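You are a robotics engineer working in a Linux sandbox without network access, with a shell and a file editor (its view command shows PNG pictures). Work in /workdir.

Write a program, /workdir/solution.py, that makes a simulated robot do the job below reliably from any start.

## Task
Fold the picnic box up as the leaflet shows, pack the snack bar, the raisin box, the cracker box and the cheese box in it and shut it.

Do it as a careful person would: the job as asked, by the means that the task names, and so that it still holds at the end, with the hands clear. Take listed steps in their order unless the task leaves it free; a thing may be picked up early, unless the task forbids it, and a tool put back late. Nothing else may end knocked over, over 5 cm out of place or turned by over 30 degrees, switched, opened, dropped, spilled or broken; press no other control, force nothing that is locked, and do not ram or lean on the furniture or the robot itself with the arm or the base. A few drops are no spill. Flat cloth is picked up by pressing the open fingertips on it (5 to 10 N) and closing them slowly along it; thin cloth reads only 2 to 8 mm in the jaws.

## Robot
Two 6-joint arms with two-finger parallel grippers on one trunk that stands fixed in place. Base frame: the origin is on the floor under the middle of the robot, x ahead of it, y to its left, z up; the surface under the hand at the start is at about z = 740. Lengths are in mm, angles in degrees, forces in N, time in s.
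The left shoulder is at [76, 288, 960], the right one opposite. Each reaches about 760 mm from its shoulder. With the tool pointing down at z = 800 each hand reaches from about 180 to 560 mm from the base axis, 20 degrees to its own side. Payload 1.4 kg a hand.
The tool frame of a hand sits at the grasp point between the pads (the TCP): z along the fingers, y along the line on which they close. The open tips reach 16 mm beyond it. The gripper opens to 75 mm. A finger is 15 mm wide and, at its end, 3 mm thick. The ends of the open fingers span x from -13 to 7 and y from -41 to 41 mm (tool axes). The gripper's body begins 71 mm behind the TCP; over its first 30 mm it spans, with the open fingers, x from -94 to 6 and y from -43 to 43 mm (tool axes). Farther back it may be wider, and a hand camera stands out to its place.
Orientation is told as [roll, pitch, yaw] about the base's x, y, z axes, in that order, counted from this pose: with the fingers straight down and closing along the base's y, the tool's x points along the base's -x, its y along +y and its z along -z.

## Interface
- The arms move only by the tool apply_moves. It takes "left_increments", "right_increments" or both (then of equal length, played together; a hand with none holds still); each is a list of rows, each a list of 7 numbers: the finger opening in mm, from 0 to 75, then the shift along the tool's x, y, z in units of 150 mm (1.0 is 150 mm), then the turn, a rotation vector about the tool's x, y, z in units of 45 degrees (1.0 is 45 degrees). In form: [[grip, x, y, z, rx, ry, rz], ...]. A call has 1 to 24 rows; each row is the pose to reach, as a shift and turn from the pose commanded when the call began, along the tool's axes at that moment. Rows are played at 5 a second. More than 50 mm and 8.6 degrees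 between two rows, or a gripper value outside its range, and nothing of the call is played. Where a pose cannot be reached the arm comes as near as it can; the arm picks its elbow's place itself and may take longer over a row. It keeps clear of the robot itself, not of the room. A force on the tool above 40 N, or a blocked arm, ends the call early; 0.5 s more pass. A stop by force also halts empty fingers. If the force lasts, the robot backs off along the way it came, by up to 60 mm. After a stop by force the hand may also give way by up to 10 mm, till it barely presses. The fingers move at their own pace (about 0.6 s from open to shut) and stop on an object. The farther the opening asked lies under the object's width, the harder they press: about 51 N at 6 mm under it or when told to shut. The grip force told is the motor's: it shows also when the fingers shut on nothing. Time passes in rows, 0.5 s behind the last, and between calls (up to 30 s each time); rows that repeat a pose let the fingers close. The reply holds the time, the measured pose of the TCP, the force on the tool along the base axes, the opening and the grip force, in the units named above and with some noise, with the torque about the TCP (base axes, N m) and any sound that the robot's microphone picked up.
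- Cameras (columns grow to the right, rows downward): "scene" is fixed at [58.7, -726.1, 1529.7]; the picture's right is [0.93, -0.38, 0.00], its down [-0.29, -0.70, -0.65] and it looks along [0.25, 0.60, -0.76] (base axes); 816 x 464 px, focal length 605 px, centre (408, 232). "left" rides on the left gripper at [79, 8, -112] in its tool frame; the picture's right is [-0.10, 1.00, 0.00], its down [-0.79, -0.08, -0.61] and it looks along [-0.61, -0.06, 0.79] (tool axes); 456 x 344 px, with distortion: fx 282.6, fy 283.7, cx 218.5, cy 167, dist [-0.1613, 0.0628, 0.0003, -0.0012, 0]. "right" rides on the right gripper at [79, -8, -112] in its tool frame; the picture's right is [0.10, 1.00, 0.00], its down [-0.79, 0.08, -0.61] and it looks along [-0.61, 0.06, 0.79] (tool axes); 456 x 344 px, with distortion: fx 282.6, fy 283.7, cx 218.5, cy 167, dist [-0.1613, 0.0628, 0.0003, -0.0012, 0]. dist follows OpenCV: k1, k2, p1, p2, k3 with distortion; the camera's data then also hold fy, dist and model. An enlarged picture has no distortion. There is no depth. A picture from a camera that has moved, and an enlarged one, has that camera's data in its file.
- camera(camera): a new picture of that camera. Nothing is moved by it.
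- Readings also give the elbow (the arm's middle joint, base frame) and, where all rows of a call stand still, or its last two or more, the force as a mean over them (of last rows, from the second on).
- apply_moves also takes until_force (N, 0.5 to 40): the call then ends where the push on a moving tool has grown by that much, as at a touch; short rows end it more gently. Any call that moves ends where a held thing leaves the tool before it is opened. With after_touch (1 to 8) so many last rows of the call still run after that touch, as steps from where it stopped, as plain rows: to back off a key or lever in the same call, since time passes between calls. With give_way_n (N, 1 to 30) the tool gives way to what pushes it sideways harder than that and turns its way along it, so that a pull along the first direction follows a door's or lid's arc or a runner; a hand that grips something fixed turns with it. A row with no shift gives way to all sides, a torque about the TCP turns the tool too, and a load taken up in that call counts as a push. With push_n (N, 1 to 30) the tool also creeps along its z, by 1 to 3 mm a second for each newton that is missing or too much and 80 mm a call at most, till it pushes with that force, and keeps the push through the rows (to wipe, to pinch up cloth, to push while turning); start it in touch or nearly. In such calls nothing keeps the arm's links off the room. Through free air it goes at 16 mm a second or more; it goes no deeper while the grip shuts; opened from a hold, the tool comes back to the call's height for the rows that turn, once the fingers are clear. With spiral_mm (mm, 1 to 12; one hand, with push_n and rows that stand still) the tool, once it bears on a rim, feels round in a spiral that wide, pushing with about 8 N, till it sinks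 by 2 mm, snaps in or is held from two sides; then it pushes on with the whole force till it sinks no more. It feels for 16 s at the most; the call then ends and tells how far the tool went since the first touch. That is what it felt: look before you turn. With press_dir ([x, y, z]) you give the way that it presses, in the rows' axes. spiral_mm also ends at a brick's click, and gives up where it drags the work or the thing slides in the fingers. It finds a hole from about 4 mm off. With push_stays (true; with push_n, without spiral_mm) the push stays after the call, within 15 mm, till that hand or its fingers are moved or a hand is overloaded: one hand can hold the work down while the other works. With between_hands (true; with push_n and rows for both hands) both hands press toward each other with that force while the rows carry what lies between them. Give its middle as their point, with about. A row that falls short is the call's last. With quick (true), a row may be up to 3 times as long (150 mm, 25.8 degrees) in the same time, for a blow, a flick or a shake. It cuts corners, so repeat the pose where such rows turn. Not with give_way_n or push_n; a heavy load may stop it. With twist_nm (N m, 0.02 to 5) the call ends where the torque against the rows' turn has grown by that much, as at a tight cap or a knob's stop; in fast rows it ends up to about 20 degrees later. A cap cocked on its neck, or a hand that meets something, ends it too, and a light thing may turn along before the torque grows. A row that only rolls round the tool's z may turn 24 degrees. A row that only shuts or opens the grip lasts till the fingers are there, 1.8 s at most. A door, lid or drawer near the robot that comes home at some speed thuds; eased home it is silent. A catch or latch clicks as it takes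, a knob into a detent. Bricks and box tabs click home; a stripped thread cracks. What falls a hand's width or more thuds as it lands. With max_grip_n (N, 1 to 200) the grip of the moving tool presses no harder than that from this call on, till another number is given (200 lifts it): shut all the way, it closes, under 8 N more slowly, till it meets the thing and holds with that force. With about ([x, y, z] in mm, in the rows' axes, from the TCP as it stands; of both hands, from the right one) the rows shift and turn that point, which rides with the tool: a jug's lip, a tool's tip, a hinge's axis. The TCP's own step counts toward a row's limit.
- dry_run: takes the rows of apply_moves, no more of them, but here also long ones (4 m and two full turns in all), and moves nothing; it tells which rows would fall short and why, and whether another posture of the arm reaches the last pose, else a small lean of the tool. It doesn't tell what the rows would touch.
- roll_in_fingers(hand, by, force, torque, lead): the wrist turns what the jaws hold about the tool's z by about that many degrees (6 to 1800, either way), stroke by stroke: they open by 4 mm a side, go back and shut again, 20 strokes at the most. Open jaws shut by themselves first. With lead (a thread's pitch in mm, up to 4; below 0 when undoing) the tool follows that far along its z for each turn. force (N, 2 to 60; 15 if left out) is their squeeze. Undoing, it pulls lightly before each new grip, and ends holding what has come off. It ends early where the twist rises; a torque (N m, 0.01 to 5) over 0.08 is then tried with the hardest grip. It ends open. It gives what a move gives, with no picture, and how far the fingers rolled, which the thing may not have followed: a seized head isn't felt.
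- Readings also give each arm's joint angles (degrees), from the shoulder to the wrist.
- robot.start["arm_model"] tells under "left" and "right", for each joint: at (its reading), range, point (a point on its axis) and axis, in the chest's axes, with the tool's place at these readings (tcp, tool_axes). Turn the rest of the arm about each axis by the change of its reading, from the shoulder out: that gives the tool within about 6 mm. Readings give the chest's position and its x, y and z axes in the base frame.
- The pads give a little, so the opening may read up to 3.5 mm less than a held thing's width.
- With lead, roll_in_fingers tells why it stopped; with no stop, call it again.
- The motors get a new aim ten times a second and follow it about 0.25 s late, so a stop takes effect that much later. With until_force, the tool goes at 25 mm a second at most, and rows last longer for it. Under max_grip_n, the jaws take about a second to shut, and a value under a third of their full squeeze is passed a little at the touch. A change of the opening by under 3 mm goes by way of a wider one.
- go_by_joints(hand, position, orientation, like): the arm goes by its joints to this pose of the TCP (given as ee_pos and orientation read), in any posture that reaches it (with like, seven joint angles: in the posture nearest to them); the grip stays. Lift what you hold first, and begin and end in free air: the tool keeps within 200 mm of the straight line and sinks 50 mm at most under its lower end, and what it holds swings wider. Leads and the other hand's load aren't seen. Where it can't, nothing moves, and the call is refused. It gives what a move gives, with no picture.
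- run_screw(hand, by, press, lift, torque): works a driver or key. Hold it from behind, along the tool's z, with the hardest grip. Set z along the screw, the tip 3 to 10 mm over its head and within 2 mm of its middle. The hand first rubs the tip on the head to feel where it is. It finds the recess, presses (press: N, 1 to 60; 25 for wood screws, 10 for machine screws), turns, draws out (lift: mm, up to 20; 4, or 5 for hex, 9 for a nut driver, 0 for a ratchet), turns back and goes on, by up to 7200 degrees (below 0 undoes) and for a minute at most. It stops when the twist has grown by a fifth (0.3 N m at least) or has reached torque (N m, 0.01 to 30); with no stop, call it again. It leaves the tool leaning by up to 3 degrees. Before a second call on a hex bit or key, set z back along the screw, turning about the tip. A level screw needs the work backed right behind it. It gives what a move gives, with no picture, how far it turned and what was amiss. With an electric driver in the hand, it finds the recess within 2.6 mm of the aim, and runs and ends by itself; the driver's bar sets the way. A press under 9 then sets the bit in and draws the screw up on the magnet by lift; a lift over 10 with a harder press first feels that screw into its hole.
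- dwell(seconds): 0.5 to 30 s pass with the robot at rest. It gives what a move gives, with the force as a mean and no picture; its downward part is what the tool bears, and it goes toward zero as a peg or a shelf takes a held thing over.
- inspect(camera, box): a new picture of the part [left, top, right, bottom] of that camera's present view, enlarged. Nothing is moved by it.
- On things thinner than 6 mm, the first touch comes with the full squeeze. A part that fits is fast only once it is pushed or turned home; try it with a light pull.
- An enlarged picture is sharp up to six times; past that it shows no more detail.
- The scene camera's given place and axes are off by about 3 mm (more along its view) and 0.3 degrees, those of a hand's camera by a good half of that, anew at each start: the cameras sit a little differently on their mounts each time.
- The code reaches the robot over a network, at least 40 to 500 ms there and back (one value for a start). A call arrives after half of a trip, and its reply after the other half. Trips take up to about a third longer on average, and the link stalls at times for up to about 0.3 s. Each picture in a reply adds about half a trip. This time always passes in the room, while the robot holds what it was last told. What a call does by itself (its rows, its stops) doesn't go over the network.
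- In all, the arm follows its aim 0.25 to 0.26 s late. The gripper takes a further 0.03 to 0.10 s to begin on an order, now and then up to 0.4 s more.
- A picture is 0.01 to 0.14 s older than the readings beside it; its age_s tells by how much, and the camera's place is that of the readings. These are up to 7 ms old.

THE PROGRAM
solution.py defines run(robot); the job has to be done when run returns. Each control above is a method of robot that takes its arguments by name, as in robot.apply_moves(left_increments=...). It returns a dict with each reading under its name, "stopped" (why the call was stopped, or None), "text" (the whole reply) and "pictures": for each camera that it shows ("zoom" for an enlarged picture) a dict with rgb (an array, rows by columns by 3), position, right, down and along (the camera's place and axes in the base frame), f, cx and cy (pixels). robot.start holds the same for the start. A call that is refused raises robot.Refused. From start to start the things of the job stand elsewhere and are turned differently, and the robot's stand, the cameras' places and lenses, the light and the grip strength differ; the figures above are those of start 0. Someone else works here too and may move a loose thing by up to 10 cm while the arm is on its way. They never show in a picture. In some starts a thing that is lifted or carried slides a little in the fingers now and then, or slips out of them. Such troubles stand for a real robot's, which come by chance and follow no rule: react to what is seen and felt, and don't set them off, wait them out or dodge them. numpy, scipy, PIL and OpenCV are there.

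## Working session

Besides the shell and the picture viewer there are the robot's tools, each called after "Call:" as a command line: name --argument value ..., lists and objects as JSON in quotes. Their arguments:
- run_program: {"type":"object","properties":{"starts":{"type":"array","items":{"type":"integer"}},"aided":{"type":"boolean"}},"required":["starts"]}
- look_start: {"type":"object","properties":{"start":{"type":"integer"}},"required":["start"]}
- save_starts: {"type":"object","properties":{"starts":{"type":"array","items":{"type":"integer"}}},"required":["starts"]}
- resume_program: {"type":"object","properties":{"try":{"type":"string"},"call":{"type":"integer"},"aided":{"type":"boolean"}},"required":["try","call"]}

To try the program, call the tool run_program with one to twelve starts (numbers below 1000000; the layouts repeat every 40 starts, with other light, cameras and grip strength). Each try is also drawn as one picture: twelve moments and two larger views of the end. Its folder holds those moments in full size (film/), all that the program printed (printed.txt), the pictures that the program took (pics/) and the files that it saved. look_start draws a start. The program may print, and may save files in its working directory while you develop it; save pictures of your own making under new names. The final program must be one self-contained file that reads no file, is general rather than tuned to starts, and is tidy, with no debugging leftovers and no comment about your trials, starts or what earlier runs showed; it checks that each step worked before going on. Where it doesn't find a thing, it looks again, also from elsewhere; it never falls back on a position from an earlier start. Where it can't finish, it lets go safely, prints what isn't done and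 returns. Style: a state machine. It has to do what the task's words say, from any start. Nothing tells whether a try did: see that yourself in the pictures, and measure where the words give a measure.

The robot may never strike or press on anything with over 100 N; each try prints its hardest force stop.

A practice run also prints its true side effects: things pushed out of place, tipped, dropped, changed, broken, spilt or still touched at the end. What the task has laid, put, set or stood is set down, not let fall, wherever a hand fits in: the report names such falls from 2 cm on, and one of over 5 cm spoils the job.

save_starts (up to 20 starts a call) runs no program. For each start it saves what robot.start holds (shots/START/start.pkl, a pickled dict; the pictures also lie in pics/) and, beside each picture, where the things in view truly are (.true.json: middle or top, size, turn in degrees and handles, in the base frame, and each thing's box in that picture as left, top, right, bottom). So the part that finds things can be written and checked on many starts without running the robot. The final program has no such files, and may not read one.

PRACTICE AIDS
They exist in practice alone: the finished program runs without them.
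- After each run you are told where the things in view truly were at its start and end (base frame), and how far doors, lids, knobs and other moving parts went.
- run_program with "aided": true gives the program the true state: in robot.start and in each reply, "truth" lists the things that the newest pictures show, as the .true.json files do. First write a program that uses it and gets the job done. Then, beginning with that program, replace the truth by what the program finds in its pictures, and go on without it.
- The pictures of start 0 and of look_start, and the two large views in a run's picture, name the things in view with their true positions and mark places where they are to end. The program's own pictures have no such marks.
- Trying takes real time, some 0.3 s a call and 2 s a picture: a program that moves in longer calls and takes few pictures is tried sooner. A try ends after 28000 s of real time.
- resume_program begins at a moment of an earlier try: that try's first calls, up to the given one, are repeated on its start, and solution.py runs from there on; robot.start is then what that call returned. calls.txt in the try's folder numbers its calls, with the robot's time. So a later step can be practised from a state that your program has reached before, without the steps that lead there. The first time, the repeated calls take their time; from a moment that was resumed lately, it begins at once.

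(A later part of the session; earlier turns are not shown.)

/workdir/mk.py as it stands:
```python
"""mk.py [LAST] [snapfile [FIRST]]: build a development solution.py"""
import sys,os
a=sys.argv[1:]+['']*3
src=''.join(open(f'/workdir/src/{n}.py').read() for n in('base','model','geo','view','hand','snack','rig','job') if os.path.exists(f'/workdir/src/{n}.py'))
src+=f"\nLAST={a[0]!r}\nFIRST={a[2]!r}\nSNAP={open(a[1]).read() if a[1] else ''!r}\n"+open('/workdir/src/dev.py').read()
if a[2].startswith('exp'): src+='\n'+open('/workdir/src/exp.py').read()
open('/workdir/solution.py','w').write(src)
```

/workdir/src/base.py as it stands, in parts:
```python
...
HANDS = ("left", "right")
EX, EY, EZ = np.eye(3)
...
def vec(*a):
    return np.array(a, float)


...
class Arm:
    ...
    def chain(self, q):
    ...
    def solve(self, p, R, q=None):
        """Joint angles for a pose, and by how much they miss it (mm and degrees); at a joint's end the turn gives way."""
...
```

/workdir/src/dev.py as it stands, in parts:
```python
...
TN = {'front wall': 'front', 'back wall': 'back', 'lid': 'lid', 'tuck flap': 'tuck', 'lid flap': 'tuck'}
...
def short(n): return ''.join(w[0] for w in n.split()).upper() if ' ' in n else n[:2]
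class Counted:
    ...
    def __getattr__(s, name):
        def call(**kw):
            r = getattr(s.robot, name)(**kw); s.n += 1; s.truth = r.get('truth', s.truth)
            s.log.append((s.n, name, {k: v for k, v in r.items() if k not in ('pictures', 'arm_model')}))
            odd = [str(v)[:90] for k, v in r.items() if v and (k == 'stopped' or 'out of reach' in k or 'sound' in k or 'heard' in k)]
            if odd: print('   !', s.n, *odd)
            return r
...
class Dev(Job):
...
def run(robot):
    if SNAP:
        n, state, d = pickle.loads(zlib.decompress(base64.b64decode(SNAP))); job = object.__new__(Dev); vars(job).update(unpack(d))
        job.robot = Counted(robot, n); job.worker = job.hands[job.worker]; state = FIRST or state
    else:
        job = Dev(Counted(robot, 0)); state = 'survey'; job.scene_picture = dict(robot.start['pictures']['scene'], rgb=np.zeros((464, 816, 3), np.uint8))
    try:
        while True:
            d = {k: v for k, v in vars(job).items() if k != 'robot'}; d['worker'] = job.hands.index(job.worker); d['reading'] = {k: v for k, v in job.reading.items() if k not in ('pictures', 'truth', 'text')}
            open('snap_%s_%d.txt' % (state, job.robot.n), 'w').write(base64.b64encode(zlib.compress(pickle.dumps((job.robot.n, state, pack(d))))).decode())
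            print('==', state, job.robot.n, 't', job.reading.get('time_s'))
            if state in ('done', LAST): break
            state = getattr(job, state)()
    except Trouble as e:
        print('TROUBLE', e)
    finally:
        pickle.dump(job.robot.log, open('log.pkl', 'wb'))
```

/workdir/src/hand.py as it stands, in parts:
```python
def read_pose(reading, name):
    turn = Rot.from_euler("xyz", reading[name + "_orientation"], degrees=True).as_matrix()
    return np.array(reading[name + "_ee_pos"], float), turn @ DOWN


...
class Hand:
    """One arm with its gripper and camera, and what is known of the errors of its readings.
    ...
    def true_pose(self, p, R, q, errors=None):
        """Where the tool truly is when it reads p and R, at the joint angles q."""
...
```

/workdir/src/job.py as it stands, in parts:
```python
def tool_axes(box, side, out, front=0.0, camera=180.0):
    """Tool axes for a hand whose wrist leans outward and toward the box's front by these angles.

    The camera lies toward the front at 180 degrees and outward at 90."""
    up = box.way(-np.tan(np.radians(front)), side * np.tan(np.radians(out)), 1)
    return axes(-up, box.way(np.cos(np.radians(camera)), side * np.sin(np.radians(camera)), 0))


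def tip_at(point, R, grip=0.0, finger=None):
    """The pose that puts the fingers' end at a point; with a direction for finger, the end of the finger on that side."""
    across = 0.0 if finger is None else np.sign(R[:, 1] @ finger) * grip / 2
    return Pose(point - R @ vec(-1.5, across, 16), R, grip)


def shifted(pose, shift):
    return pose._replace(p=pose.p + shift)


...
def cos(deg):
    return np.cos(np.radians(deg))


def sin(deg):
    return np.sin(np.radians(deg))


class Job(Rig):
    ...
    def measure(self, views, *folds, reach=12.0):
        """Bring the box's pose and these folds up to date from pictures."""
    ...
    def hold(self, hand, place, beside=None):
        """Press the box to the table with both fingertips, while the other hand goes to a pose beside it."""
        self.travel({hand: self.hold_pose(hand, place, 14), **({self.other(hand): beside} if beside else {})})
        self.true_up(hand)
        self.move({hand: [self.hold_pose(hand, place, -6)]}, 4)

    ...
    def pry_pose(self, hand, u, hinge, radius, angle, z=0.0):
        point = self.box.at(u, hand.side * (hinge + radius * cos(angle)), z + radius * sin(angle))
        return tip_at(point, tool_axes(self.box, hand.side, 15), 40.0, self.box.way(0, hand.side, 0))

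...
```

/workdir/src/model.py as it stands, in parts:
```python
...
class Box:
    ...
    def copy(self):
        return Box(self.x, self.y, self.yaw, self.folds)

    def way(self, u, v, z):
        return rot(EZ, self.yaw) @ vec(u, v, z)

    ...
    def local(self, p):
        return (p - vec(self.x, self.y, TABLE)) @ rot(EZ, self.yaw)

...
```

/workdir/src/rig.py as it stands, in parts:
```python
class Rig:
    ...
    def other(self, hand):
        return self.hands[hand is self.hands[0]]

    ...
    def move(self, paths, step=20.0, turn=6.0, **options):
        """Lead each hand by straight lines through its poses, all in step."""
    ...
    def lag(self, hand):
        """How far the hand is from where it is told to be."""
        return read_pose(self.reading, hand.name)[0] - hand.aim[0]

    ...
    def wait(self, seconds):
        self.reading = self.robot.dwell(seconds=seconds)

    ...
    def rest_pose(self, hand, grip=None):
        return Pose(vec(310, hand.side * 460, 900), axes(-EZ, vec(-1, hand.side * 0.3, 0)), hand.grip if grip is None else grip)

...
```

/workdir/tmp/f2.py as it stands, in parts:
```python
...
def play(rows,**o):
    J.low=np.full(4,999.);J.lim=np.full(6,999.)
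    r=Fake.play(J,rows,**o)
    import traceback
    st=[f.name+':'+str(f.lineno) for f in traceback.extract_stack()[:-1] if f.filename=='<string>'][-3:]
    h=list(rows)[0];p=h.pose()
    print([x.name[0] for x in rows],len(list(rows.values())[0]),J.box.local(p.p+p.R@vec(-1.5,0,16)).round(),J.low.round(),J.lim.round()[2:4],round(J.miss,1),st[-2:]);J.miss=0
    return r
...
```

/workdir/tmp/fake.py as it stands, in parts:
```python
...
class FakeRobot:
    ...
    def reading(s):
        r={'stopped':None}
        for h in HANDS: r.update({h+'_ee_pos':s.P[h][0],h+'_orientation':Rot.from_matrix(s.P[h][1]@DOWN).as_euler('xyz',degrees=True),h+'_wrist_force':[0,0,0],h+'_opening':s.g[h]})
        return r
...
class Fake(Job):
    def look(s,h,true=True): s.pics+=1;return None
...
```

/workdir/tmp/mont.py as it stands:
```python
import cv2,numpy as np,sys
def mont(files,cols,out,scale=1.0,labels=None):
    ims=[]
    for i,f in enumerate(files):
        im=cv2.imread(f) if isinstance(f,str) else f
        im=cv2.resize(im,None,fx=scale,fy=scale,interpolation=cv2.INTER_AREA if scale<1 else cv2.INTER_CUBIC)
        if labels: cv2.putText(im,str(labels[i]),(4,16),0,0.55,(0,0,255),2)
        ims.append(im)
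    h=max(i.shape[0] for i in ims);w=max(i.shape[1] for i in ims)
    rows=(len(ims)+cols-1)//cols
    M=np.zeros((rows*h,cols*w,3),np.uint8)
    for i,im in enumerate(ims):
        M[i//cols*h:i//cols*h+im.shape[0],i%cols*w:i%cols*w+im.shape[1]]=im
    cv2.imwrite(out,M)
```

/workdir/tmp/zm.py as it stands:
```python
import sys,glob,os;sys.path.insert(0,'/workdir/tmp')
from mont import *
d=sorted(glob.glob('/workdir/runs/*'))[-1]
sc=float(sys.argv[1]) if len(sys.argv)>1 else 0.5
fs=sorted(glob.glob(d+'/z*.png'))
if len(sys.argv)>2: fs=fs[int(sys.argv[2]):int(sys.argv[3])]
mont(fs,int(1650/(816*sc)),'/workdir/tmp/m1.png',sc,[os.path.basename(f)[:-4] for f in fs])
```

Call:
run_program --starts '[36]' --aided true

```text
start 36: the program ran to its end; ended at 78 s after 54 calls; force stops 0; side effects: picnic is still touched; picture: runs/026_start36/film.png
truly, at the start (base frame, mm): picnic box middle [418.0, 38.0, 741.0], turned -93.0 degrees; snack bar middle [623.0, 368.0, 750.0], turned 67.0 degrees; picnic box inside top [422.0, 38.0, 743.0], turned -93.0 degrees; raisin box middle [390.0, 379.0, 768.0], turned -180.0 degrees; cracker box middle [508.0, -349.0, 768.0], turned -51.0 degrees; cheese box middle [389.0, -328.0, 765.0], turned 152.0 degrees; picnic box left outer wall middle [425.0, 178.0, 741.0], turned to 0.0 degrees (shut 90.0, open 0.0); picnic box left wall top middle [427.0, 212.0, 741.0], turned to 0.0 degrees (shut 90.0, open 0.0); picnic box left front ear middle [328.0, 177.0, 741.0], turned to -0.0 degrees (shut 90.0, open 0.0); picnic box left inner wall middle [429.0, 247.0, 741.0], turned to 0.0 degrees (shut 90.0, open 0.0); picnic box left back ear middle [522.0, 168.0, 741.0], turned to 0.0 degrees (shut 90.0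, open 0.0); picnic box front wall middle [321.0, 43.0, 741.0], turned to 0.0 degrees (shut 90.0, open 0.0); picnic box right front ear middle [315.0, -92.0, 741.0], turned to -0.0 degrees (shut 90.0, open 0.0); picnic box back wall middle [516.0, 33.0, 741.0], turned to -0.0 degrees (shut 90.0, open 0.0); picnic box right outer wall middle [411.0, -102.0, 741.0], turned to 0.0 degrees (shut 90.0, open 0.0); picnic box right wall top middle [409.0, -137.0, 741.0], turned to 0.0 degrees (shut 90.0, open 0.0)
truly, at the end (base frame, mm): picnic box middle [418.0, 38.0, 741.0], turned -93.0 degrees; snack bar middle [623.0, 368.0, 750.0], turned 67.0 degrees; picnic box inside top [422.0, 38.0, 743.0], turned -93.0 degrees; raisin box middle [390.0, 379.0, 768.0], turned -180.0 degrees; cracker box middle [508.0, -349.0, 768.0], turned -51.0 degrees; cheese box middle [389.0, -328.0, 765.0], turned 152.0 degrees; picnic box left back ear middle [522.0, 168.0, 742.0], turned to -0.0 degrees (shut 90.0, open 0.0); picnic box right outer wall middle [411.0, -102.0, 741.0], turned to 0.0 degrees (shut 90.0, open 0.0); picnic box left wall top middle [427.0, 213.0, 742.0], turned to -0.0 degrees (shut 90.0, open 0.0); picnic box right wall top middle [409.0, -137.0, 742.0], turned to -0.0 degrees (shut 90.0, open 0.0); picnic box left outer wall middle [426.0, 178.0, 741.0], turned to 0.0 degrees (shut 90.0, open 0.0); picnic box right front ear middle [315.0, -92.0, 742.0], turned to 0.0 degrees (shut 90.0, open 0.0); picnic box left inner wall middle [429.0, 247.0, 742.0], turned to -0.0 degrees (shut 90.0, open 0.0); picnic box front wall middle [321.0, 43.0, 742.0], turned to 0.0 degrees (shut 90.0, open 0.0); picnic box right back ear middle [508.0, -102.0, 741.0], turned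 to 0.0 degrees (shut 90.0, open 0.0); picnic box back wall middle [516.0, 33.0, 741.0], turned to 0.0 degrees (shut 90.0, open 0.0)
truly, parts that move: picnic box left outer wall turns from 90 (shut) to 0 (open) degrees: 0 at the start, 0 to 0 on the way, 0 at the end; picnic box left wall top turns from 90 (shut) to 0 (open) degrees: 0 at the start, 0 to 0 on the way, -0 at the end; picnic box left front ear turns from 90 (shut) to 0 (open) degrees: -0 at the start, -0 to -0 on the way, -0 at the end; picnic box left inner wall turns from 90 (shut) to 0 (open) degrees: 0 at the start, 0 to 0 on the way, -0 at the end; picnic box left back ear turns from 90 (shut) to 0 (open) degrees: 0 at the start, 0 to 0.5 on the way, -0 at the end; picnic box front wall turns from 90 (shut) to 0 (open) degrees: 0 at the start, 0 to 0 on the way, 0 at the end; picnic box right front ear turns from 90 (shut) to 0 (open) degrees: -0 at the start, -0 to -0 on the way, 0 at the end; picnic box back wall turns from 90 (shut) to 0 (open) degrees: -0 at the start, -0 to -0 on the way, 0 at the end
== survey 0 t 0.0
== calibrate 2 t 2.8
27 calibrated 13 1.8 tip [57, 135, 114] F [-2, 0, 0] H 0 | 418 38 -3 
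== raise_back 27 t 25.5
30 measure 82 est 416.8 32.6 -2.9 {} sd [0.9, 0.7, 0.3] | 418 38 -3 
32 pry in tip [92, 144, 5] F [2, 3, 2] H 15 | 418 38 -3 
34 pry top tip [93, 127, 42] F [2, 1, -1] H 16 | 418 38 -3 
36 measure 79 est 416.7 33.0 -2.9 {'LBE': 1} sd [1.0, 0.7, 0.3, 0.6] | 418 38 -3 
38 pry in tip [92, 143, 5] F [3, 2, 3] H 15 | 418 38 -3 
40 pry top tip [93, 126, 41] F [1, 0, 0] H 15 | 418 38 -3 
42 measure 81 est 417.1 32.9 -2.9 {'LBE': 1} sd [1.0, 0.7, 0.3, 0.6] | 418 38 -3 
44 pry in tip [91, 143, 4] F [-6, 4, 1] H 15 | 418 38 -3 
46 pry top tip [93, 127, 41] F [1, 0, -1] H 16 | 418 38 -3 
48 measure 81 est 417.3 33.0 -2.9 {'LBE': 1} sd [1.0, 0.7, 0.3, 0.6] | 418 38 -3 
50 pry in tip [92, 143, 5] F [-10, 4, 0] H 16 | 418 38 -3 
52 pry top tip [92, 126, 41] F [3, 0, -1] H 15 | 418 38 -3 
54 measure 79 est 417.5 32.9 -3.0 {'LBE': 1} sd [1.0, 0.7, 0.3, 0.6] | 418 38 -3 
TROUBLE the left back ear does not come off the table
```

```bash
cd /workdir && cat > src/exp.py <<'E'
def exp(self):
    hand = self.worker; T = lambda: {short(TN[t['name'][11:]]): t['now'] for t in self.robot.truth if t['name'][11:] in TN and abs(t['now']) > .15}
    def shot():
        r = self.robot.inspect(camera='left', box=[200, 80, 320, 170]); cv2.imwrite('z%03d.png' % self.robot.n, r['pictures']['zoom']['rgb'][:, :, ::-1])
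    tip = lambda: (lambda p, R: self.box.local(p + R @ vec(-1.5, 20 * np.sign(R[1, 1]), 16)))(*hand.true_pose(*read_pose(self.reading, 'left'), hand.q)).round(1).tolist()
    self.hold(self.other(hand), "floor front", self.pry_pose(hand, 92, 105, 75, 0, 30)); self.measure([self.look(hand)])
    at = lambda r, a, z=0.: self.pry_pose(hand, 92, 105, 62.2 + r, a, z)
    for pre in (13, 22):
        self.move({hand: [at(8, 0, 6)]}, 10)
        for i, p in enumerate([at(7, 0, 2), at(6, 0, -2.5), at(0, 0, -2), at(-6, 0, -1.5), at(-pre, 0, -1)] + [at(-pre, 0, z) for z in (1, 3, 5, 7, 9)]):
            self.move({hand: [p]}, 5); print(self.robot.n, self.box.local(p.p + p.R @ vec(-1.5, 20 * np.sign(p.R[1, 1]), 16)).round(1).tolist(), tip(), self.reading['left_wrist_force'], T())
            if i in (1, 4, 7): shot(); self.look(hand)
        self.move({hand: [at(12, 0, 12)]}, 10)
    return 'done'
Dev.exp = exp
E
python3 mk.py done runs/026_start36/snap_raise_back_27.txt exp
```

```text
(no output)
```

Call:
resume_program --try "026_start36" --call 27 --aided true

```text
start 36: the program ran to its end; ended at 55 s after 39 calls; force stops 0; side effects: picnic is still touched; picture: runs/027_start36/film.png
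truly, at the start (base frame, mm): picnic box middle [418.0, 38.0, 741.0], turned -93.0 degrees; snack bar middle [623.0, 368.0, 750.0], turned 67.0 degrees; picnic box inside top [422.0, 38.0, 743.0], turned -93.0 degrees; raisin box middle [390.0, 379.0, 768.0], turned -180.0 degrees; cracker box middle [508.0, -349.0, 768.0], turned -51.0 degrees; cheese box middle [389.0, -328.0, 765.0], turned 152.0 degrees; picnic box left outer wall middle [425.0, 178.0, 741.0], turned to 0.0 degrees (shut 90.0, open 0.0); picnic box left wall top middle [427.0, 212.0, 741.0], turned to 0.0 degrees (shut 90.0, open 0.0); picnic box left front ear middle [328.0, 177.0, 741.0], turned to -0.0 degrees (shut 90.0, open 0.0); picnic box left inner wall middle [429.0, 247.0, 741.0], turned to 0.0 degrees (shut 90.0, open 0.0); picnic box left back ear middle [522.0, 168.0, 741.0], turned to 0.0 degrees (shut 90.0, open 0.0); picnic box front wall middle [321.0, 43.0, 741.0], turned to 0.0 degrees (shut 90.0, open 0.0); picnic box right front ear middle [315.0, -92.0, 741.0], turned to -0.0 degrees (shut 90.0, open 0.0); picnic box back wall middle [516.0, 33.0, 741.0], turned to -0.0 degrees (shut 90.0, open 0.0); picnic box right outer wall middle [411.0, -102.0, 741.0], turned to 0.0 degrees (shut 90.0, open 0.0); picnic box right wall top middle [409.0, -137.0, 741.0], turned to 0.0 degrees (shut 90.0, open 0.0)
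truly, at the end (base frame, mm): picnic box middle [419.0, 38.0, 741.0], turned -93.0 degrees; snack bar middle [623.0, 368.0, 750.0], turned 67.0 degrees; picnic box inside top [423.0, 38.0, 743.0], turned -93.0 degrees; raisin box middle [390.0, 379.0, 768.0], turned -180.0 degrees; cracker box middle [508.0, -349.0, 768.0], turned -51.0 degrees; cheese box middle [389.0, -328.0, 765.0], turned 152.0 degrees; picnic box left back ear middle [522.0, 167.0, 742.0], turned to 0.2 degrees (shut 90.0, open 0.0); picnic box right outer wall middle [411.0, -102.0, 741.0], turned to 0.0 degrees (shut 90.0, open 0.0); picnic box left wall top middle [428.0, 212.0, 742.0], turned to -0.0 degrees (shut 90.0, open 0.0); picnic box left outer wall middle [426.0, 178.0, 741.0], turned to 0.0 degrees (shut 90.0, open 0.0); picnic box left inner wall middle [430.0, 247.0, 742.0], turned to -0.0 degrees (shut 90.0, open 0.0); picnic box right wall top middle [409.0, -137.0, 742.0], turned to -0.0 degrees (shut 90.0, open 0.0); picnic box right front ear middle [315.0, -92.0, 742.0], turned to 0.0 degrees (shut 90.0, open 0.0); picnic box front wall middle [321.0, 43.0, 741.0], turned to 0.0 degrees (shut 90.0, open 0.0); picnic box left lid wing middle [621.0, 148.0, 742.0], turned to -0.0 degrees (shut 90.0, open 0.0); picnic box right back ear middle [508.0, -102.0, 741.0], turned to 0.0 degrees (shut 90.0, open 0.0)
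truly, parts that move: picnic box left outer wall turns from 90 (shut) to 0 (open) degrees: 0 at the start, 0 to 0 on the way, 0 at the end; picnic box left wall top turns from 90 (shut) to 0 (open) degrees: 0 at the start, 0 to 0 on the way, -0 at the end; picnic box left front ear turns from 90 (shut) to 0 (open) degrees: -0 at the start, -0 to -0 on the way, -0 at the end; picnic box left inner wall turns from 90 (shut) to 0 (open) degrees: 0 at the start, 0 to 0 on the way, -0 at the end; picnic box left back ear turns from 90 (shut) to 0 (open) degrees: 0 at the start, 0 to 5.6 on the way, 0.2 at the end; picnic box front wall turns from 90 (shut) to 0 (open) degrees: 0 at the start, 0 to 0 on the way, 0 at the end; picnic box right front ear turns from 90 (shut) to 0 (open) degrees: -0 at the start, -0 to -0 on the way, 0 at the end; picnic box back wall turns from 90 (shut) to 0 (open) degrees: -0 at the start, -0 to -0 on the way, -0 at the end
== exp 27 t 25.5
30 measure 82 est 417.0 32.7 -2.9 {} sd [0.9, 0.7, 0.3] | 418 38 -3 
32 [92.0, 174.2, 2.0] [92.6, 174.9, 2.7] [-3.0, 0.3, 0.6] {}
33 [92.0, 173.2, -2.5] [92.6, 175.0, -0.4] [-4.3, 1.5, 2.2] {}
36 [92.0, 167.2, -2.0] [92.5, 174.0, -0.5] [4.3, 2.2, 3.0] {}
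37 [92.0, 161.2, -1.5] [92.1, 172.7, -0.1] [6.4, 3.2, 2.9] {}
38 [92.0, 154.2, -1.0] [91.3, 163.0, -0.2] [-2.7, 2.6, 1.3] {}
41 [92.0, 154.2, 1.0] [91.5, 163.2, 0.6] [-5.7, 4.4, -0.1] {'LBE': 0.5}
42 [92.0, 154.2, 3.0] [91.5, 163.0, 1.1] [-1.3, 4.4, -0.8] {'LBE': 0.9}
43 [92.0, 154.2, 5.0] [91.6, 163.2, 2.2] [1.0, 2.8, -1.5] {'LBE': 1.6}
46 [92.0, 154.2, 7.0] [91.5, 163.0, 4.0] [1.4, 2.4, -1.7] {'LBE': 3.1}
47 [92.0, 154.2, 9.0] [91.5, 162.9, 5.9] [1.0, 3.0, -1.8] {'LBE': 4.7}
50 [92.0, 174.2, 2.0] [92.5, 176.6, 1.9] [2.8, -0.1, 1.6] {'LBE': 1.0}
51 [92.0, 173.2, -2.5] [92.1, 176.3, -0.9] [-4.2, 1.2, 4.7] {'LBE': 1.0}
54 [92.0, 167.2, -2.0] [92.2, 174.0, -0.7] [1.2, 3.5, 5.8] {'LBE': 0.9}
55 [92.0, 161.2, -1.5] [91.6, 165.7, -0.5] [-5.9, 1.4, 1.5] {'LBE': 0.9}
56 [92.0, 145.2, -1.0] [91.9, 161.4, 0.0] [2.3, 6.3, 3.2] {'LBE': 0.8}
59 [92.0, 145.2, 1.0] [92.1, 161.3, 0.3] [0.1, 5.8, 0.7] {'LBE': 0.8}
60 [92.0, 145.2, 3.0] [92.1, 161.7, 0.8] [-1.8, 5.7, 0.0] {'LBE': 1.2}
61 [92.0, 145.2, 5.0] [92.6, 161.7, 1.9] [-1.3, 6.6, 0.0] {'LBE': 2.1}
64 [92.0, 145.2, 7.0] [92.8, 161.5, 3.5] [0.9, 5.4, -1.6] {'LBE': 3.4}
65 [92.0, 145.2, 9.0] [92.8, 161.5, 5.7] [5.1, 4.0, -0.7] {'LBE': 5.6}
== done 66 t 55.1
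```

```bash
cd /workdir && cat runs/027_start36/printed.txt | head -8; python3 tmp/zm.py 0.66 1 7
```

```text
== exp 27 t 25.5
30 measure 82 est 417.0 32.7 -2.9 {} sd [0.9, 0.7, 0.3] | 418 38 -3 
32 [92.0, 174.2, 2.0] [92.6, 174.9, 2.7] [-3.0, 0.3, 0.6] {}
33 [92.0, 173.2, -2.5] [92.6, 175.0, -0.4] [-4.3, 1.5, 2.2] {}
36 [92.0, 167.2, -2.0] [92.5, 174.0, -0.5] [4.3, 2.2, 3.0] {}
37 [92.0, 161.2, -1.5] [92.1, 172.7, -0.1] [6.4, 3.2, 2.9] {}
38 [92.0, 154.2, -1.0] [91.3, 163.0, -0.2] [-2.7, 2.6, 1.3] {}
41 [92.0, 154.2, 1.0] [91.5, 163.2, 0.6] [-5.7, 4.4, -0.1] {'LBE': 0.5}
```

View /workdir/tmp/m1.png

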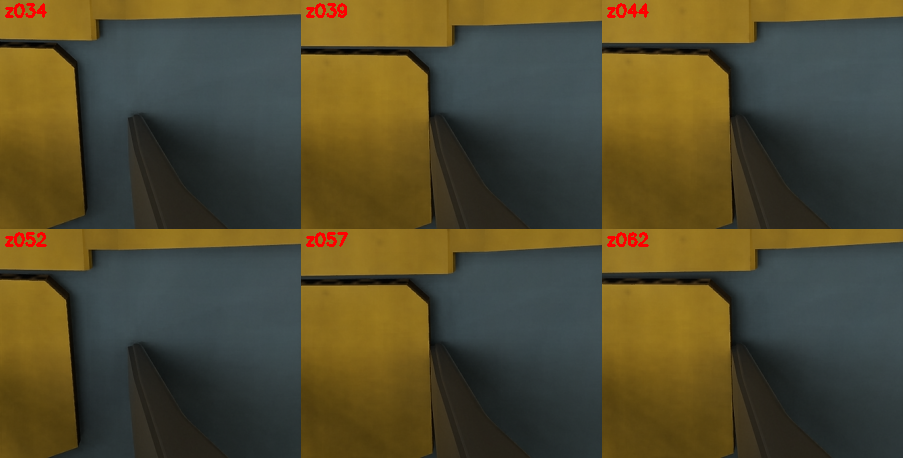

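```bash
cd /workdir && python3 - <<'E'
s=open('src/dev.py').read()
s=s.replace("s.log.append((s.n, name, {k: v for k, v in r.items() if k not in ('pictures', 'arm_model')}))","s.log.append((s.n, name, {k: v for k, v in r.items() if k not in ('pictures', 'arm_model')}, [h.q.copy() for h in s.job.hands]))")
s=s.replace("    try:\n        while True:","    job.robot.job = job\n    try:\n        while True:")
open('src/dev.py','w').write(s)
E
cat > src/exp.py <<'E'
def exp(self):
    hand = self.worker; T = lambda: {short(TN[t['name'][11:]]): t['now'] for t in self.robot.truth if t['name'][11:] in TN and abs(t['now']) > .5}
    def shot():
        v = self.look(hand); cv2.imwrite('z%03d.png' % self.robot.n, v.rgb[:, :, ::-1])
    tip = lambda: (lambda p, R: self.box.local(p + R @ vec(-1.5, hand.grip / 2 * np.sign(R[1, 1] - R[2, 1]), 16)))(*hand.true_pose(*read_pose(self.reading, 'left'), hand.q)).round(1).tolist()
    def say(w): print(self.robot.n, w, tip(), self.reading['left_wrist_force'], T())
    self.hold(self.other(hand), "floor front", self.pry_pose(hand, 92, 105, 75, 0, 30)); self.measure([self.look(hand)])
    at = lambda r, a, z=0.: self.pry_pose(hand, 92, 105, 62.2 + r, a, z)
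    self.move({hand: [at(6, 0, 6)]}, 10)
    self.move({hand: [at(5, 0, 2), at(4, 0, -2), at(-10, 0, -1.5), at(-22, 0, -1)]}, 5); say('in')
    self.move({hand: [at(-22, 0, z) for z in np.arange(1, 12, 1.3)]}, 5); say('up')
    self.move({hand: [shifted(at(0, a), self.box.way(0, -22 * cos(a), -2 * sin(a))) for a in range(13, 46, 3)]}, 5); self.wait(1.5); say('top')
    self.move({hand: [at(8, 45), at(25, 25)]}, 8); say('off')
    R = tool_axes(self.box, 1, 55, 15, 165)
    under = lambda u, v, z: tip_at(self.box.at(u, v, z), R, 50., -EZ)
    self.move({hand: [under(105, 190, 30), under(105, 180, 6)]}, 12, 8); say('ready'); shot()
    self.move({hand: [under(105, 160, 5), under(105, 110, 5)]}, 6); say('crook'); shot()
    self.move({hand: [under(105, 90, 5)]}, 5); say('push'); shot()
    self.move({hand: [under(105, 88, 15)]}, 4); say('lift'); shot()
    self.move({hand: [under(100, 88, 28)]}, 4); say('lift'); shot()
    self.move({hand: [under(88, 88, 40)]}, 4); say('lift'); shot()
    return 'done'
Dev.exp = exp
E
python3 mk.py done runs/026_start36/snap_raise_back_27.txt exp
```

```text
(no output)
```

Call:
resume_program --try "026_start36" --call 27 --aided true

```text
start 36: the program ran to its end; ended at 57 s after 21 calls; force stops 1, the hardest at 40 N; side effects: picnic is still touched; picnic left back ear is still touched; picture: runs/028_start36/film.png
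truly, at the start (base frame, mm): picnic box middle [418.0, 38.0, 741.0], turned -93.0 degrees; snack bar middle [623.0, 368.0, 750.0], turned 67.0 degrees; picnic box inside top [422.0, 38.0, 743.0], turned -93.0 degrees; raisin box middle [390.0, 379.0, 768.0], turned -180.0 degrees; cracker box middle [508.0, -349.0, 768.0], turned -51.0 degrees; cheese box middle [389.0, -328.0, 765.0], turned 152.0 degrees; picnic box left outer wall middle [425.0, 178.0, 741.0], turned to 0.0 degrees (shut 90.0, open 0.0); picnic box left wall top middle [427.0, 212.0, 741.0], turned to 0.0 degrees (shut 90.0, open 0.0); picnic box left front ear middle [328.0, 177.0, 741.0], turned to -0.0 degrees (shut 90.0, open 0.0); picnic box left inner wall middle [429.0, 247.0, 741.0], turned to 0.0 degrees (shut 90.0, open 0.0); picnic box left back ear middle [522.0, 168.0, 741.0], turned to 0.0 degrees (shut 90.0, open 0.0); picnic box front wall middle [321.0, 43.0, 741.0], turned to 0.0 degrees (shut 90.0, open 0.0); picnic box right front ear middle [315.0, -92.0, 741.0], turned to -0.0 degrees (shut 90.0, open 0.0); picnic box back wall middle [516.0, 33.0, 741.0], turned to -0.0 degrees (shut 90.0, open 0.0); picnic box right outer wall middle [411.0, -102.0, 741.0], turned to 0.0 degrees (shut 90.0, open 0.0); picnic box right wall top middle [409.0, -137.0, 741.0], turned to 0.0 degrees (shut 90.0, open 0.0)
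truly, at the end (base frame, mm): picnic box middle [422.0, 33.0, 754.0], turned -96.0 degrees; snack bar middle [623.0, 368.0, 750.0], turned 67.0 degrees; picnic box inside top [426.0, 32.0, 756.0], turned -96.0 degrees; raisin box middle [390.0, 379.0, 768.0], turned -180.0 degrees; cracker box middle [508.0, -349.0, 768.0], turned -51.0 degrees; cheese box middle [389.0, -328.0, 765.0], turned 152.0 degrees; picnic box left back ear middle [530.0, 148.0, 789.0], turned to 36.1 degrees (shut 90.0, open 0.0); picnic box right outer wall middle [408.0, -106.0, 741.0], turned to 6.8 degrees (shut 90.0, open 0.0); picnic box left outer wall middle [437.0, 171.0, 770.0], turned to -0.0 degrees (shut 90.0, open 0.0); picnic box left wall top middle [440.0, 205.0, 775.0], turned to -0.0 degrees (shut 90.0, open 0.0); picnic box right wall top middle [404.0, -140.0, 742.0], turned to -0.0 degrees (shut 90.0, open 0.0); picnic box right front ear middle [312.0, -91.0, 742.0], turned to 6.4 degrees (shut 90.0, open 0.0); picnic box front wall middle [325.0, 43.0, 754.0], turned to 0.1 degrees (shut 90.0, open 0.0); picnic box back wall middle [520.0, 22.0, 756.0], turned to 3.8 degrees (shut 90.0, open 0.0); picnic box left lid wing middle [629.0, 131.0, 776.0], turned to 0.1 degrees (shut 90.0, open 0.0); picnic box right back ear middle [504.0, -111.0, 744.0], turned to 6.1 degrees (shut 90.0, open 0.0)
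truly, parts that move: picnic box left outer wall turns from 90 (shut) to 0 (open) degrees: 0 at the start, 0 to 0.1 on the way, -0 at the end; picnic box left wall top turns from 90 (shut) to 0 (open) degrees: 0 at the start, 0 to 0 on the way, -0 at the end; picnic box left front ear turns from 90 (shut) to 0 (open) degrees: -0 at the start, -0 to -0 on the way, -0 at the end; picnic box left inner wall turns from 90 (shut) to 0 (open) degrees: 0 at the start, 0 to 0 on the way, -0 at the end; picnic box left back ear turns from 90 (shut) to 0 (open) degrees: 0 at the start, 0 to 41.1 on the way, 36.1 at the end; picnic box front wall turns from 90 (shut) to 0 (open) degrees: 0 at the start, 0 to 0.1 on the way, 0.1 at the end; picnic box right front ear turns from 90 (shut) to 0 (open) degrees: -0 at the start, -0 to 6.4 on the way, 6.4 at the end; picnic box back wall turns from 90 (shut) to 0 (open) degrees: -0 at the start, -0 to 3.8 on the way, 3.8 at the end
== exp 27 t 25.5
30 measure 83 est 417.1 32.9 -2.9 {} sd [0.9, 0.7, 0.3] | 418 38 -3 
32 in [92.4, 161.6, -0.2] [-1.4, 5.7, 2.8] {}
33 up [93.0, 161.1, 8.4] [-0.2, 4.9, -2.2] {'LBE': 6.7}
35 top [92.3, 137.0, 39.5] [1.7, -0.7, -0.7] {'LBE': 5.7}
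36 off [92.0, 185.0, 38.0] [4.6, 0.3, 0.6] {'LBE': 5.7}
37 ready [105.5, 180.9, 6.7] [1.6, 0.0, 1.1] {'LBE': 5.7}
   ! 39 stopped in row 13 (left hand): the force on the tool passed its limit at 40 N (the reading
39 crook [114.5, 131.0, 3.1] [-3.2, 0.4, 0.4] {'LBE': 21.7}
41 push [110.5, 96.2, 3.3] [4.8, 5.7, 0.7] {'LBE': 41.0, 'ba': 0.7}
43 lift [109.7, 94.8, 7.5] [2.2, 2.9, -3.3] {'LBE': 41.1, 'RO': 0.9, 'ba': 1.6, 'RFE': 0.9, 'RBE': 0.7}
45 lift [107.6, 94.8, 20.5] [5.7, 2.1, -4.2] {'LBE': 38.1, 'RO': 4.1, 'RFE': 3.8, 'ba': 3.8, 'RBE': 3.6}
47 lift [98.1, 95.9, 31.2] [7.2, 2.1, -4.8] {'LBE': 36.0, 'RO': 6.8, 'RFE': 6.4, 'ba': 3.8, 'RBE': 6.1}
== done 48 t 56.9
```

```bash
cd /workdir && python3 tmp/zm.py 1 1 7
```

```text
(no output)
```

View /workdir/tmp/m1.png

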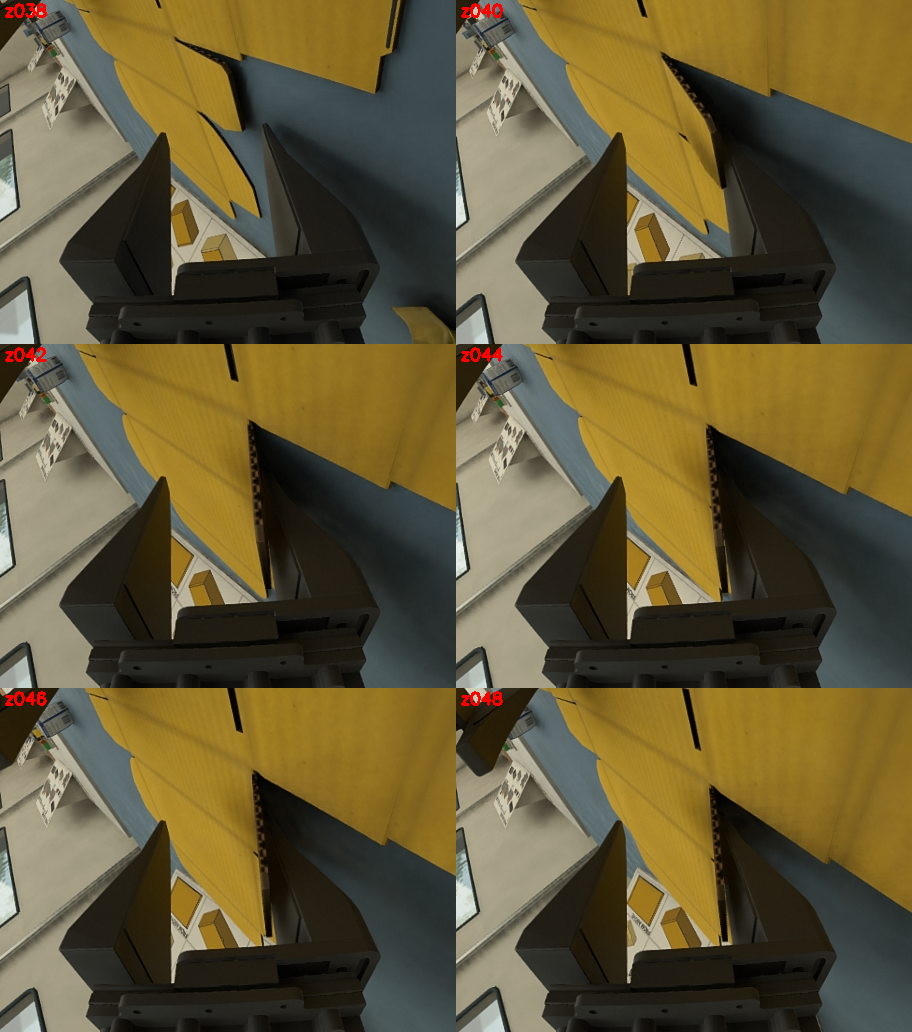

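```bash
cd /workdir && cat runs/020*/printed.txt | cut -c1-190 | head -50; cat > tmp/k1.py <<'E'
exec(open('/workdir/tmp/vis.py').read()+open('/workdir/src/hand.py').read())
S,T=shot(36);H=[Hand(S,h) for h in HANDS];L=pickle.load(open('/workdir/runs/028_start36/log.pkl','rb'))
X=[];Y=[]
for n,name,r,qs in L:
    if name=='camera' or 'left_ee_pos' not in r: continue
    if r['stopped']: print(r['stopped'],[ (t['centre'],t['yaw']) for t in r['truth'] if t['name']=='picnic box']);continue
    for h,qc in zip(H,qs):
        q=h.arm.solve(*read_pose(r,h.name),qc)[0];p,R,P,D=h.arm.chain(q)
        tau=np.cross(D,p-P)@np.array(r[h.name+'_wrist_force'])/1000+D@np.array(r[h.name+'_wrist_torque'])
        X.append(np.radians(q-qc));Y.append(tau)
X=np.array(X);Y=np.array(Y)
for j in range(6): k=np.polyfit(X[:,j],Y[:,j],1);print(j,k.round(2),np.std(Y[:,j]-np.polyval(k,X[:,j])).round(2),np.abs(Y[:,j]).max().round(2))
E
python3 tmp/k1.py
```

```text
free [22.9, 0, 0] [ 3.  1. -3.] [345.0, -51.0]
80 [78.4, 3.4, 2.7] [-4.  2.  1.] [344.0, -49.0]
   off [35.9, 1.3, 1.4] [-2. -1.  1.] [344.0, -49.0]
80 again [79.0, 2.8, 1.9] [-3.  2.  1.] [344.0, -49.0]
   off [38.1, 1.3, 1.4] [-4. -2.  2.] [344.0, -49.0]
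80 held [78.6, 2.6, 1.8] [-0.  1.  0.] [344.0, -48.0]
   off [43.2, 1.4, 1.4] [-1. -1.  1.] [344.0, -48.0]
120 [117.8, 1.4, 1.3] [-3.  4.  1.] [344.0, -47.0]
   off [57.2, 1.2, 1.1] [-2. -1.  2.] [344.0, -47.0]
150 [142.1, 0, 0] [ 3.  6. 18.] [344.0, -47.0]
   off [74.5, 0, 0] [-2. -1.  2.] [344.0, -47.0]
STOP stopped in row 4 (left hand): the force on the tool passed i []
172 [141.4, 0, 0] [ 2.  4. 15.] [344.0, -47.0]
STOP stopped in row 3 (left hand): the force on the tool passed i []
   off [141.0, 0, 0] [ 1.  3. 13.] [343.0, -47.0]
STOP stopped in row 15 (left hand): the force on the tool passed  []
185 [140.5, 0, 0] [2. 1. 5.] [342.0, -58.0]
STOP stopped in row 4 (left hand): the force on the tool passed i []
   off [140.6, 0, 0] [ 4. -0.  7.] [341.0, -60.0]
185 held [107.1, 0, 0] [-1.  4. 12.] [345.0, -97.0]
   off [82.5, 0, 0] [-2. -1.  1.] [345.0, -98.0]
stopped in row 13 (left hand): the force on the tool passed its limit at 40 N (the readings are from after the stop); the commanded pose is now the measured one [([421.0, 35.0, 741.0], -95.0)]
0 [227.86  -0.37] 0.67 3.52
1 [163.72  -1.33] 1.5 6.1
2 [-23.25  -1.22] 0.96 2.65
3 [18.33 -0.2 ] 0.51 1.26
4 [19.79 -0.08] 0.16 1.13
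5 [ 7.91 -0.03] 0.11 0.31
```

```bash
cd /workdir
cat > src/exp.py <<'E'
def exp(self):
    hand = self.other(self.worker); rng = np.random.default_rng(0)
    self.hold(hand, "floor front", self.rest_pose(self.worker)); q = hand.q.copy()
    for i in range(14):
        self.play({hand: [(q + rng.uniform(-1, 1, 6) * vec(.8, .4, .4, 2, 2, 3), hand.grip)] * 3})
    return 'done'
Dev.exp = exp
E
python3 mk.py done runs/026_start36/snap_raise_back_27.txt exp
```

```text
(no output)
```

Call:
resume_program --try "026_start36" --call 27

```text
start 36: the program ran to its end; ended at 48 s after 16 calls; force stops 0; side effects: picnic is still touched; picture: runs/029_start36/film.png
truly, at the start (base frame, mm): picnic box middle [418.0, 38.0, 741.0], turned -93.0 degrees; snack bar middle [623.0, 368.0, 750.0], turned 67.0 degrees; picnic box inside top [422.0, 38.0, 743.0], turned -93.0 degrees; raisin box middle [390.0, 379.0, 768.0], turned -180.0 degrees; cracker box middle [508.0, -349.0, 768.0], turned -51.0 degrees; cheese box middle [389.0, -328.0, 765.0], turned 152.0 degrees; picnic box left outer wall middle [425.0, 178.0, 741.0], turned to 0.0 degrees (shut 90.0, open 0.0); picnic box left wall top middle [427.0, 212.0, 741.0], turned to 0.0 degrees (shut 90.0, open 0.0); picnic box left front ear middle [328.0, 177.0, 741.0], turned to -0.0 degrees (shut 90.0, open 0.0); picnic box left inner wall middle [429.0, 247.0, 741.0], turned to 0.0 degrees (shut 90.0, open 0.0); picnic box left back ear middle [522.0, 168.0, 741.0], turned to 0.0 degrees (shut 90.0, open 0.0); picnic box front wall middle [321.0, 43.0, 741.0], turned to 0.0 degrees (shut 90.0, open 0.0); picnic box right front ear middle [315.0, -92.0, 741.0], turned to -0.0 degrees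 (shut 90.0, open 0.0); picnic box back wall middle [516.0, 33.0, 741.0], turned to -0.0 degrees (shut 90.0, open 0.0); picnic box right outer wall middle [411.0, -102.0, 741.0], turned to 0.0 degrees (shut 90.0, open 0.0); picnic box right wall top middle [409.0, -137.0, 741.0], turned to 0.0 degrees (shut 90.0, open 0.0)
truly, at the end (base frame, mm): picnic box middle [418.0, 38.0, 741.0], turned -93.0 degrees; snack bar middle [623.0, 368.0, 750.0], turned 67.0 degrees; picnic box inside top [422.0, 38.0, 743.0], turned -93.0 degrees; raisin box middle [390.0, 379.0, 768.0], turned -180.0 degrees; cracker box middle [508.0, -349.0, 768.0], turned -51.0 degrees; cheese box middle [389.0, -328.0, 765.0], turned 152.0 degrees; picnic box right outer wall middle [411.0, -102.0, 742.0], turned to 0.0 degrees (shut 90.0, open 0.0); picnic box right wall top middle [409.0, -137.0, 742.0], turned to -0.0 degrees (shut 90.0, open 0.0); picnic box front wall middle [321.0, 43.0, 742.0], turned to 0.0 degrees (shut 90.0, open 0.0); picnic box right front ear middle [315.0, -92.0, 742.0], turned to 0.0 degrees (shut 90.0, open 0.0); picnic box back wall middle [516.0, 33.0, 742.0], turned to 0.0 degrees (shut 90.0, open 0.0); picnic box right back ear middle [508.0, -102.0, 742.0], turned to 0.0 degrees (shut 90.0, open 0.0); picnic box right inner wall middle [408.0, -171.0, 742.0], turned to -0.0 degrees (shut 90.0, open 0.0); picnic box left outer wall middle [425.0, 178.0, 742.0], turned to 0.0 degrees (shut 90.0, open 0.0); picnic box right lid wing middle [608.0, -92.0, 742.0], turned to 0.0 degrees (shut 90.0, open 0.0); picnic box lid middle [612.0, 28.0, 742.0], turned to -0.0 degrees (shut 90.0, open 0.0)
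truly, parts that move: picnic box left outer wall turns from 90 (shut) to 0 (open) degrees: 0 at the start, 0 to 0 on the way, 0 at the end; picnic box left wall top turns from 90 (shut) to 0 (open) degrees: 0 at the start, 0 to 0 on the way, 0 at the end; picnic box left front ear turns from 90 (shut) to 0 (open) degrees: -0 at the start, -0 to -0 on the way, -0 at the end; picnic box left inner wall turns from 90 (shut) to 0 (open) degrees: 0 at the start, 0 to 0 on the way, 0 at the end; picnic box left back ear turns from 90 (shut) to 0 (open) degrees: 0 at the start, 0 to 0 on the way, 0 at the end; picnic box front wall turns from 90 (shut) to 0 (open) degrees: 0 at the start, 0 to 0 on the way, 0 at the end; picnic box right front ear turns from 90 (shut) to 0 (open) degrees: -0 at the start, -0 to -0 on the way, 0 at the end; picnic box back wall turns from 90 (shut) to 0 (open) degrees: -0 at the start, -0 to -0 on the way, 0 at the end
== exp 27 t 25.5
== done 43 t 48.0
```

```bash
cd /workdir && sed -i 's/028_start36/029_start36/; s/for n,name,r,qs in L:/for n,name,r,qs in L[-14:]:/; s/for h,qc in zip(H,qs):/for h,qc in list(zip(H,qs))[1:]:/' tmp/k1.py && python3 tmp/k1.py
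```

```text
0 [ 2.6098e+02 -2.4000e-01] 0.38 2.14
1 [320.84  -1.09] 0.73 8.42
2 [20.44 -2.63] 1.47 4.72
3 [22.79 -0.27] 0.46 1.28
4 [12.73 -0.05] 0.15 0.51
5 [5.54 0.08] 0.06 0.28
```

```bash
cd /workdir && cat >> tmp/k1.py <<'E'
np.set_printoptions(suppress=True,linewidth=160)
print(np.c_[np.degrees(X),Y].round(2))
for n,name,r,qs in L[-4:]: print(r['right_wrist_force'],r['right_wrist_torque'],r['right_joint angles'],qs[1].round(1))
E
python3 tmp/k1.py | tail -18
```

```text
[[-0.09 -0.68 -0.23  3.15 -0.51 -0.58 -0.03 -4.06 -0.89  0.93 -0.19  0.1 ]
 [-0.14 -1.17 -0.2  -0.52 -1.35  1.22 -0.51 -6.9  -4.35 -0.63 -0.32  0.15]
 [-0.2  -0.59 -0.58  2.43 -0.62  0.12 -0.92 -4.74 -0.96  1.21 -0.04  0.13]
 [ 0.11 -0.64 -0.49  3.06 -0.28 -0.2   0.26 -4.28 -0.51  1.28 -0.23  0.11]
 [-0.07 -0.79 -0.79 -0.74 -0.41 -0.17 -1.19 -6.59 -4.39 -0.86  0.09 -0.04]
 [-0.07 -0.65 -0.59  0.86  0.05  0.72 -0.42 -5.79 -3.54 -0.48 -0.19  0.1 ]
 [ 0.01 -1.31 -0.29  1.21 -0.46  0.57 -0.42 -8.42 -4.72 -0.29 -0.43  0.16]
 [-0.18 -0.98  0.03 -0.68  0.65 -0.98 -0.98 -5.7  -3.57 -0.55  0.08 -0.07]
 [ 0.17 -1.   -0.72  2.28 -1.79  2.06  0.44 -7.75 -3.86 -0.14 -0.51  0.27]
 [ 0.11 -0.75 -0.11 -0.23  0.2   1.32 -0.08 -4.34 -1.57  0.45 -0.23  0.28]
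 [-0.08 -0.59 -0.29  0.77 -0.09 -0.43 -0.44 -3.76 -1.02  0.56  0.09  0.12]
 [ 0.1  -0.97 -0.52  2.08 -0.83  0.03  0.28 -6.96 -2.15  0.76 -0.16  0.13]
 [-0.   -1.19 -0.25  0.47 -0.67 -0.35  0.06 -7.78 -4.3  -0.54 -0.23 -0.03]
 [-0.23 -0.88 -0.4   0.14  0.3   0.19 -2.14 -6.41 -2.96  0.24  0.25  0.05]]
[-2.7, -3.3, 10.8] [-0.12, -0.12, -0.06] [36.1, 43.0, 0.0, 97.1, 24.2, 70.7, -49.6] [ 36.2  43.5  97.4  23.4  70.8 -49.2]
[-5.7, -3.7, 19.4] [-0.23, -0.32, -0.03] [35.9, 43.2, 0.0, 97.2, 23.6, 71.2, -47.6] [ 35.9  44.1  97.7  21.5  72.1 -47.7]
[-0.4, -0.2, 18.9] [-0.22, -0.05, 0.02] [36.2, 43.0, 0.0, 97.6, 23.2, 71.4, -47.5] [ 36.2  44.1  97.8  22.8  72.1 -47.3]
[1.6, -5.2, 17.2] [-0.09, 0.54, 0.09] [36.8, 42.8, 0.0, 97.7, 23.1, 72.0, -48.2] [ 37.   43.7  98.   23.1  71.7 -48.5]
```

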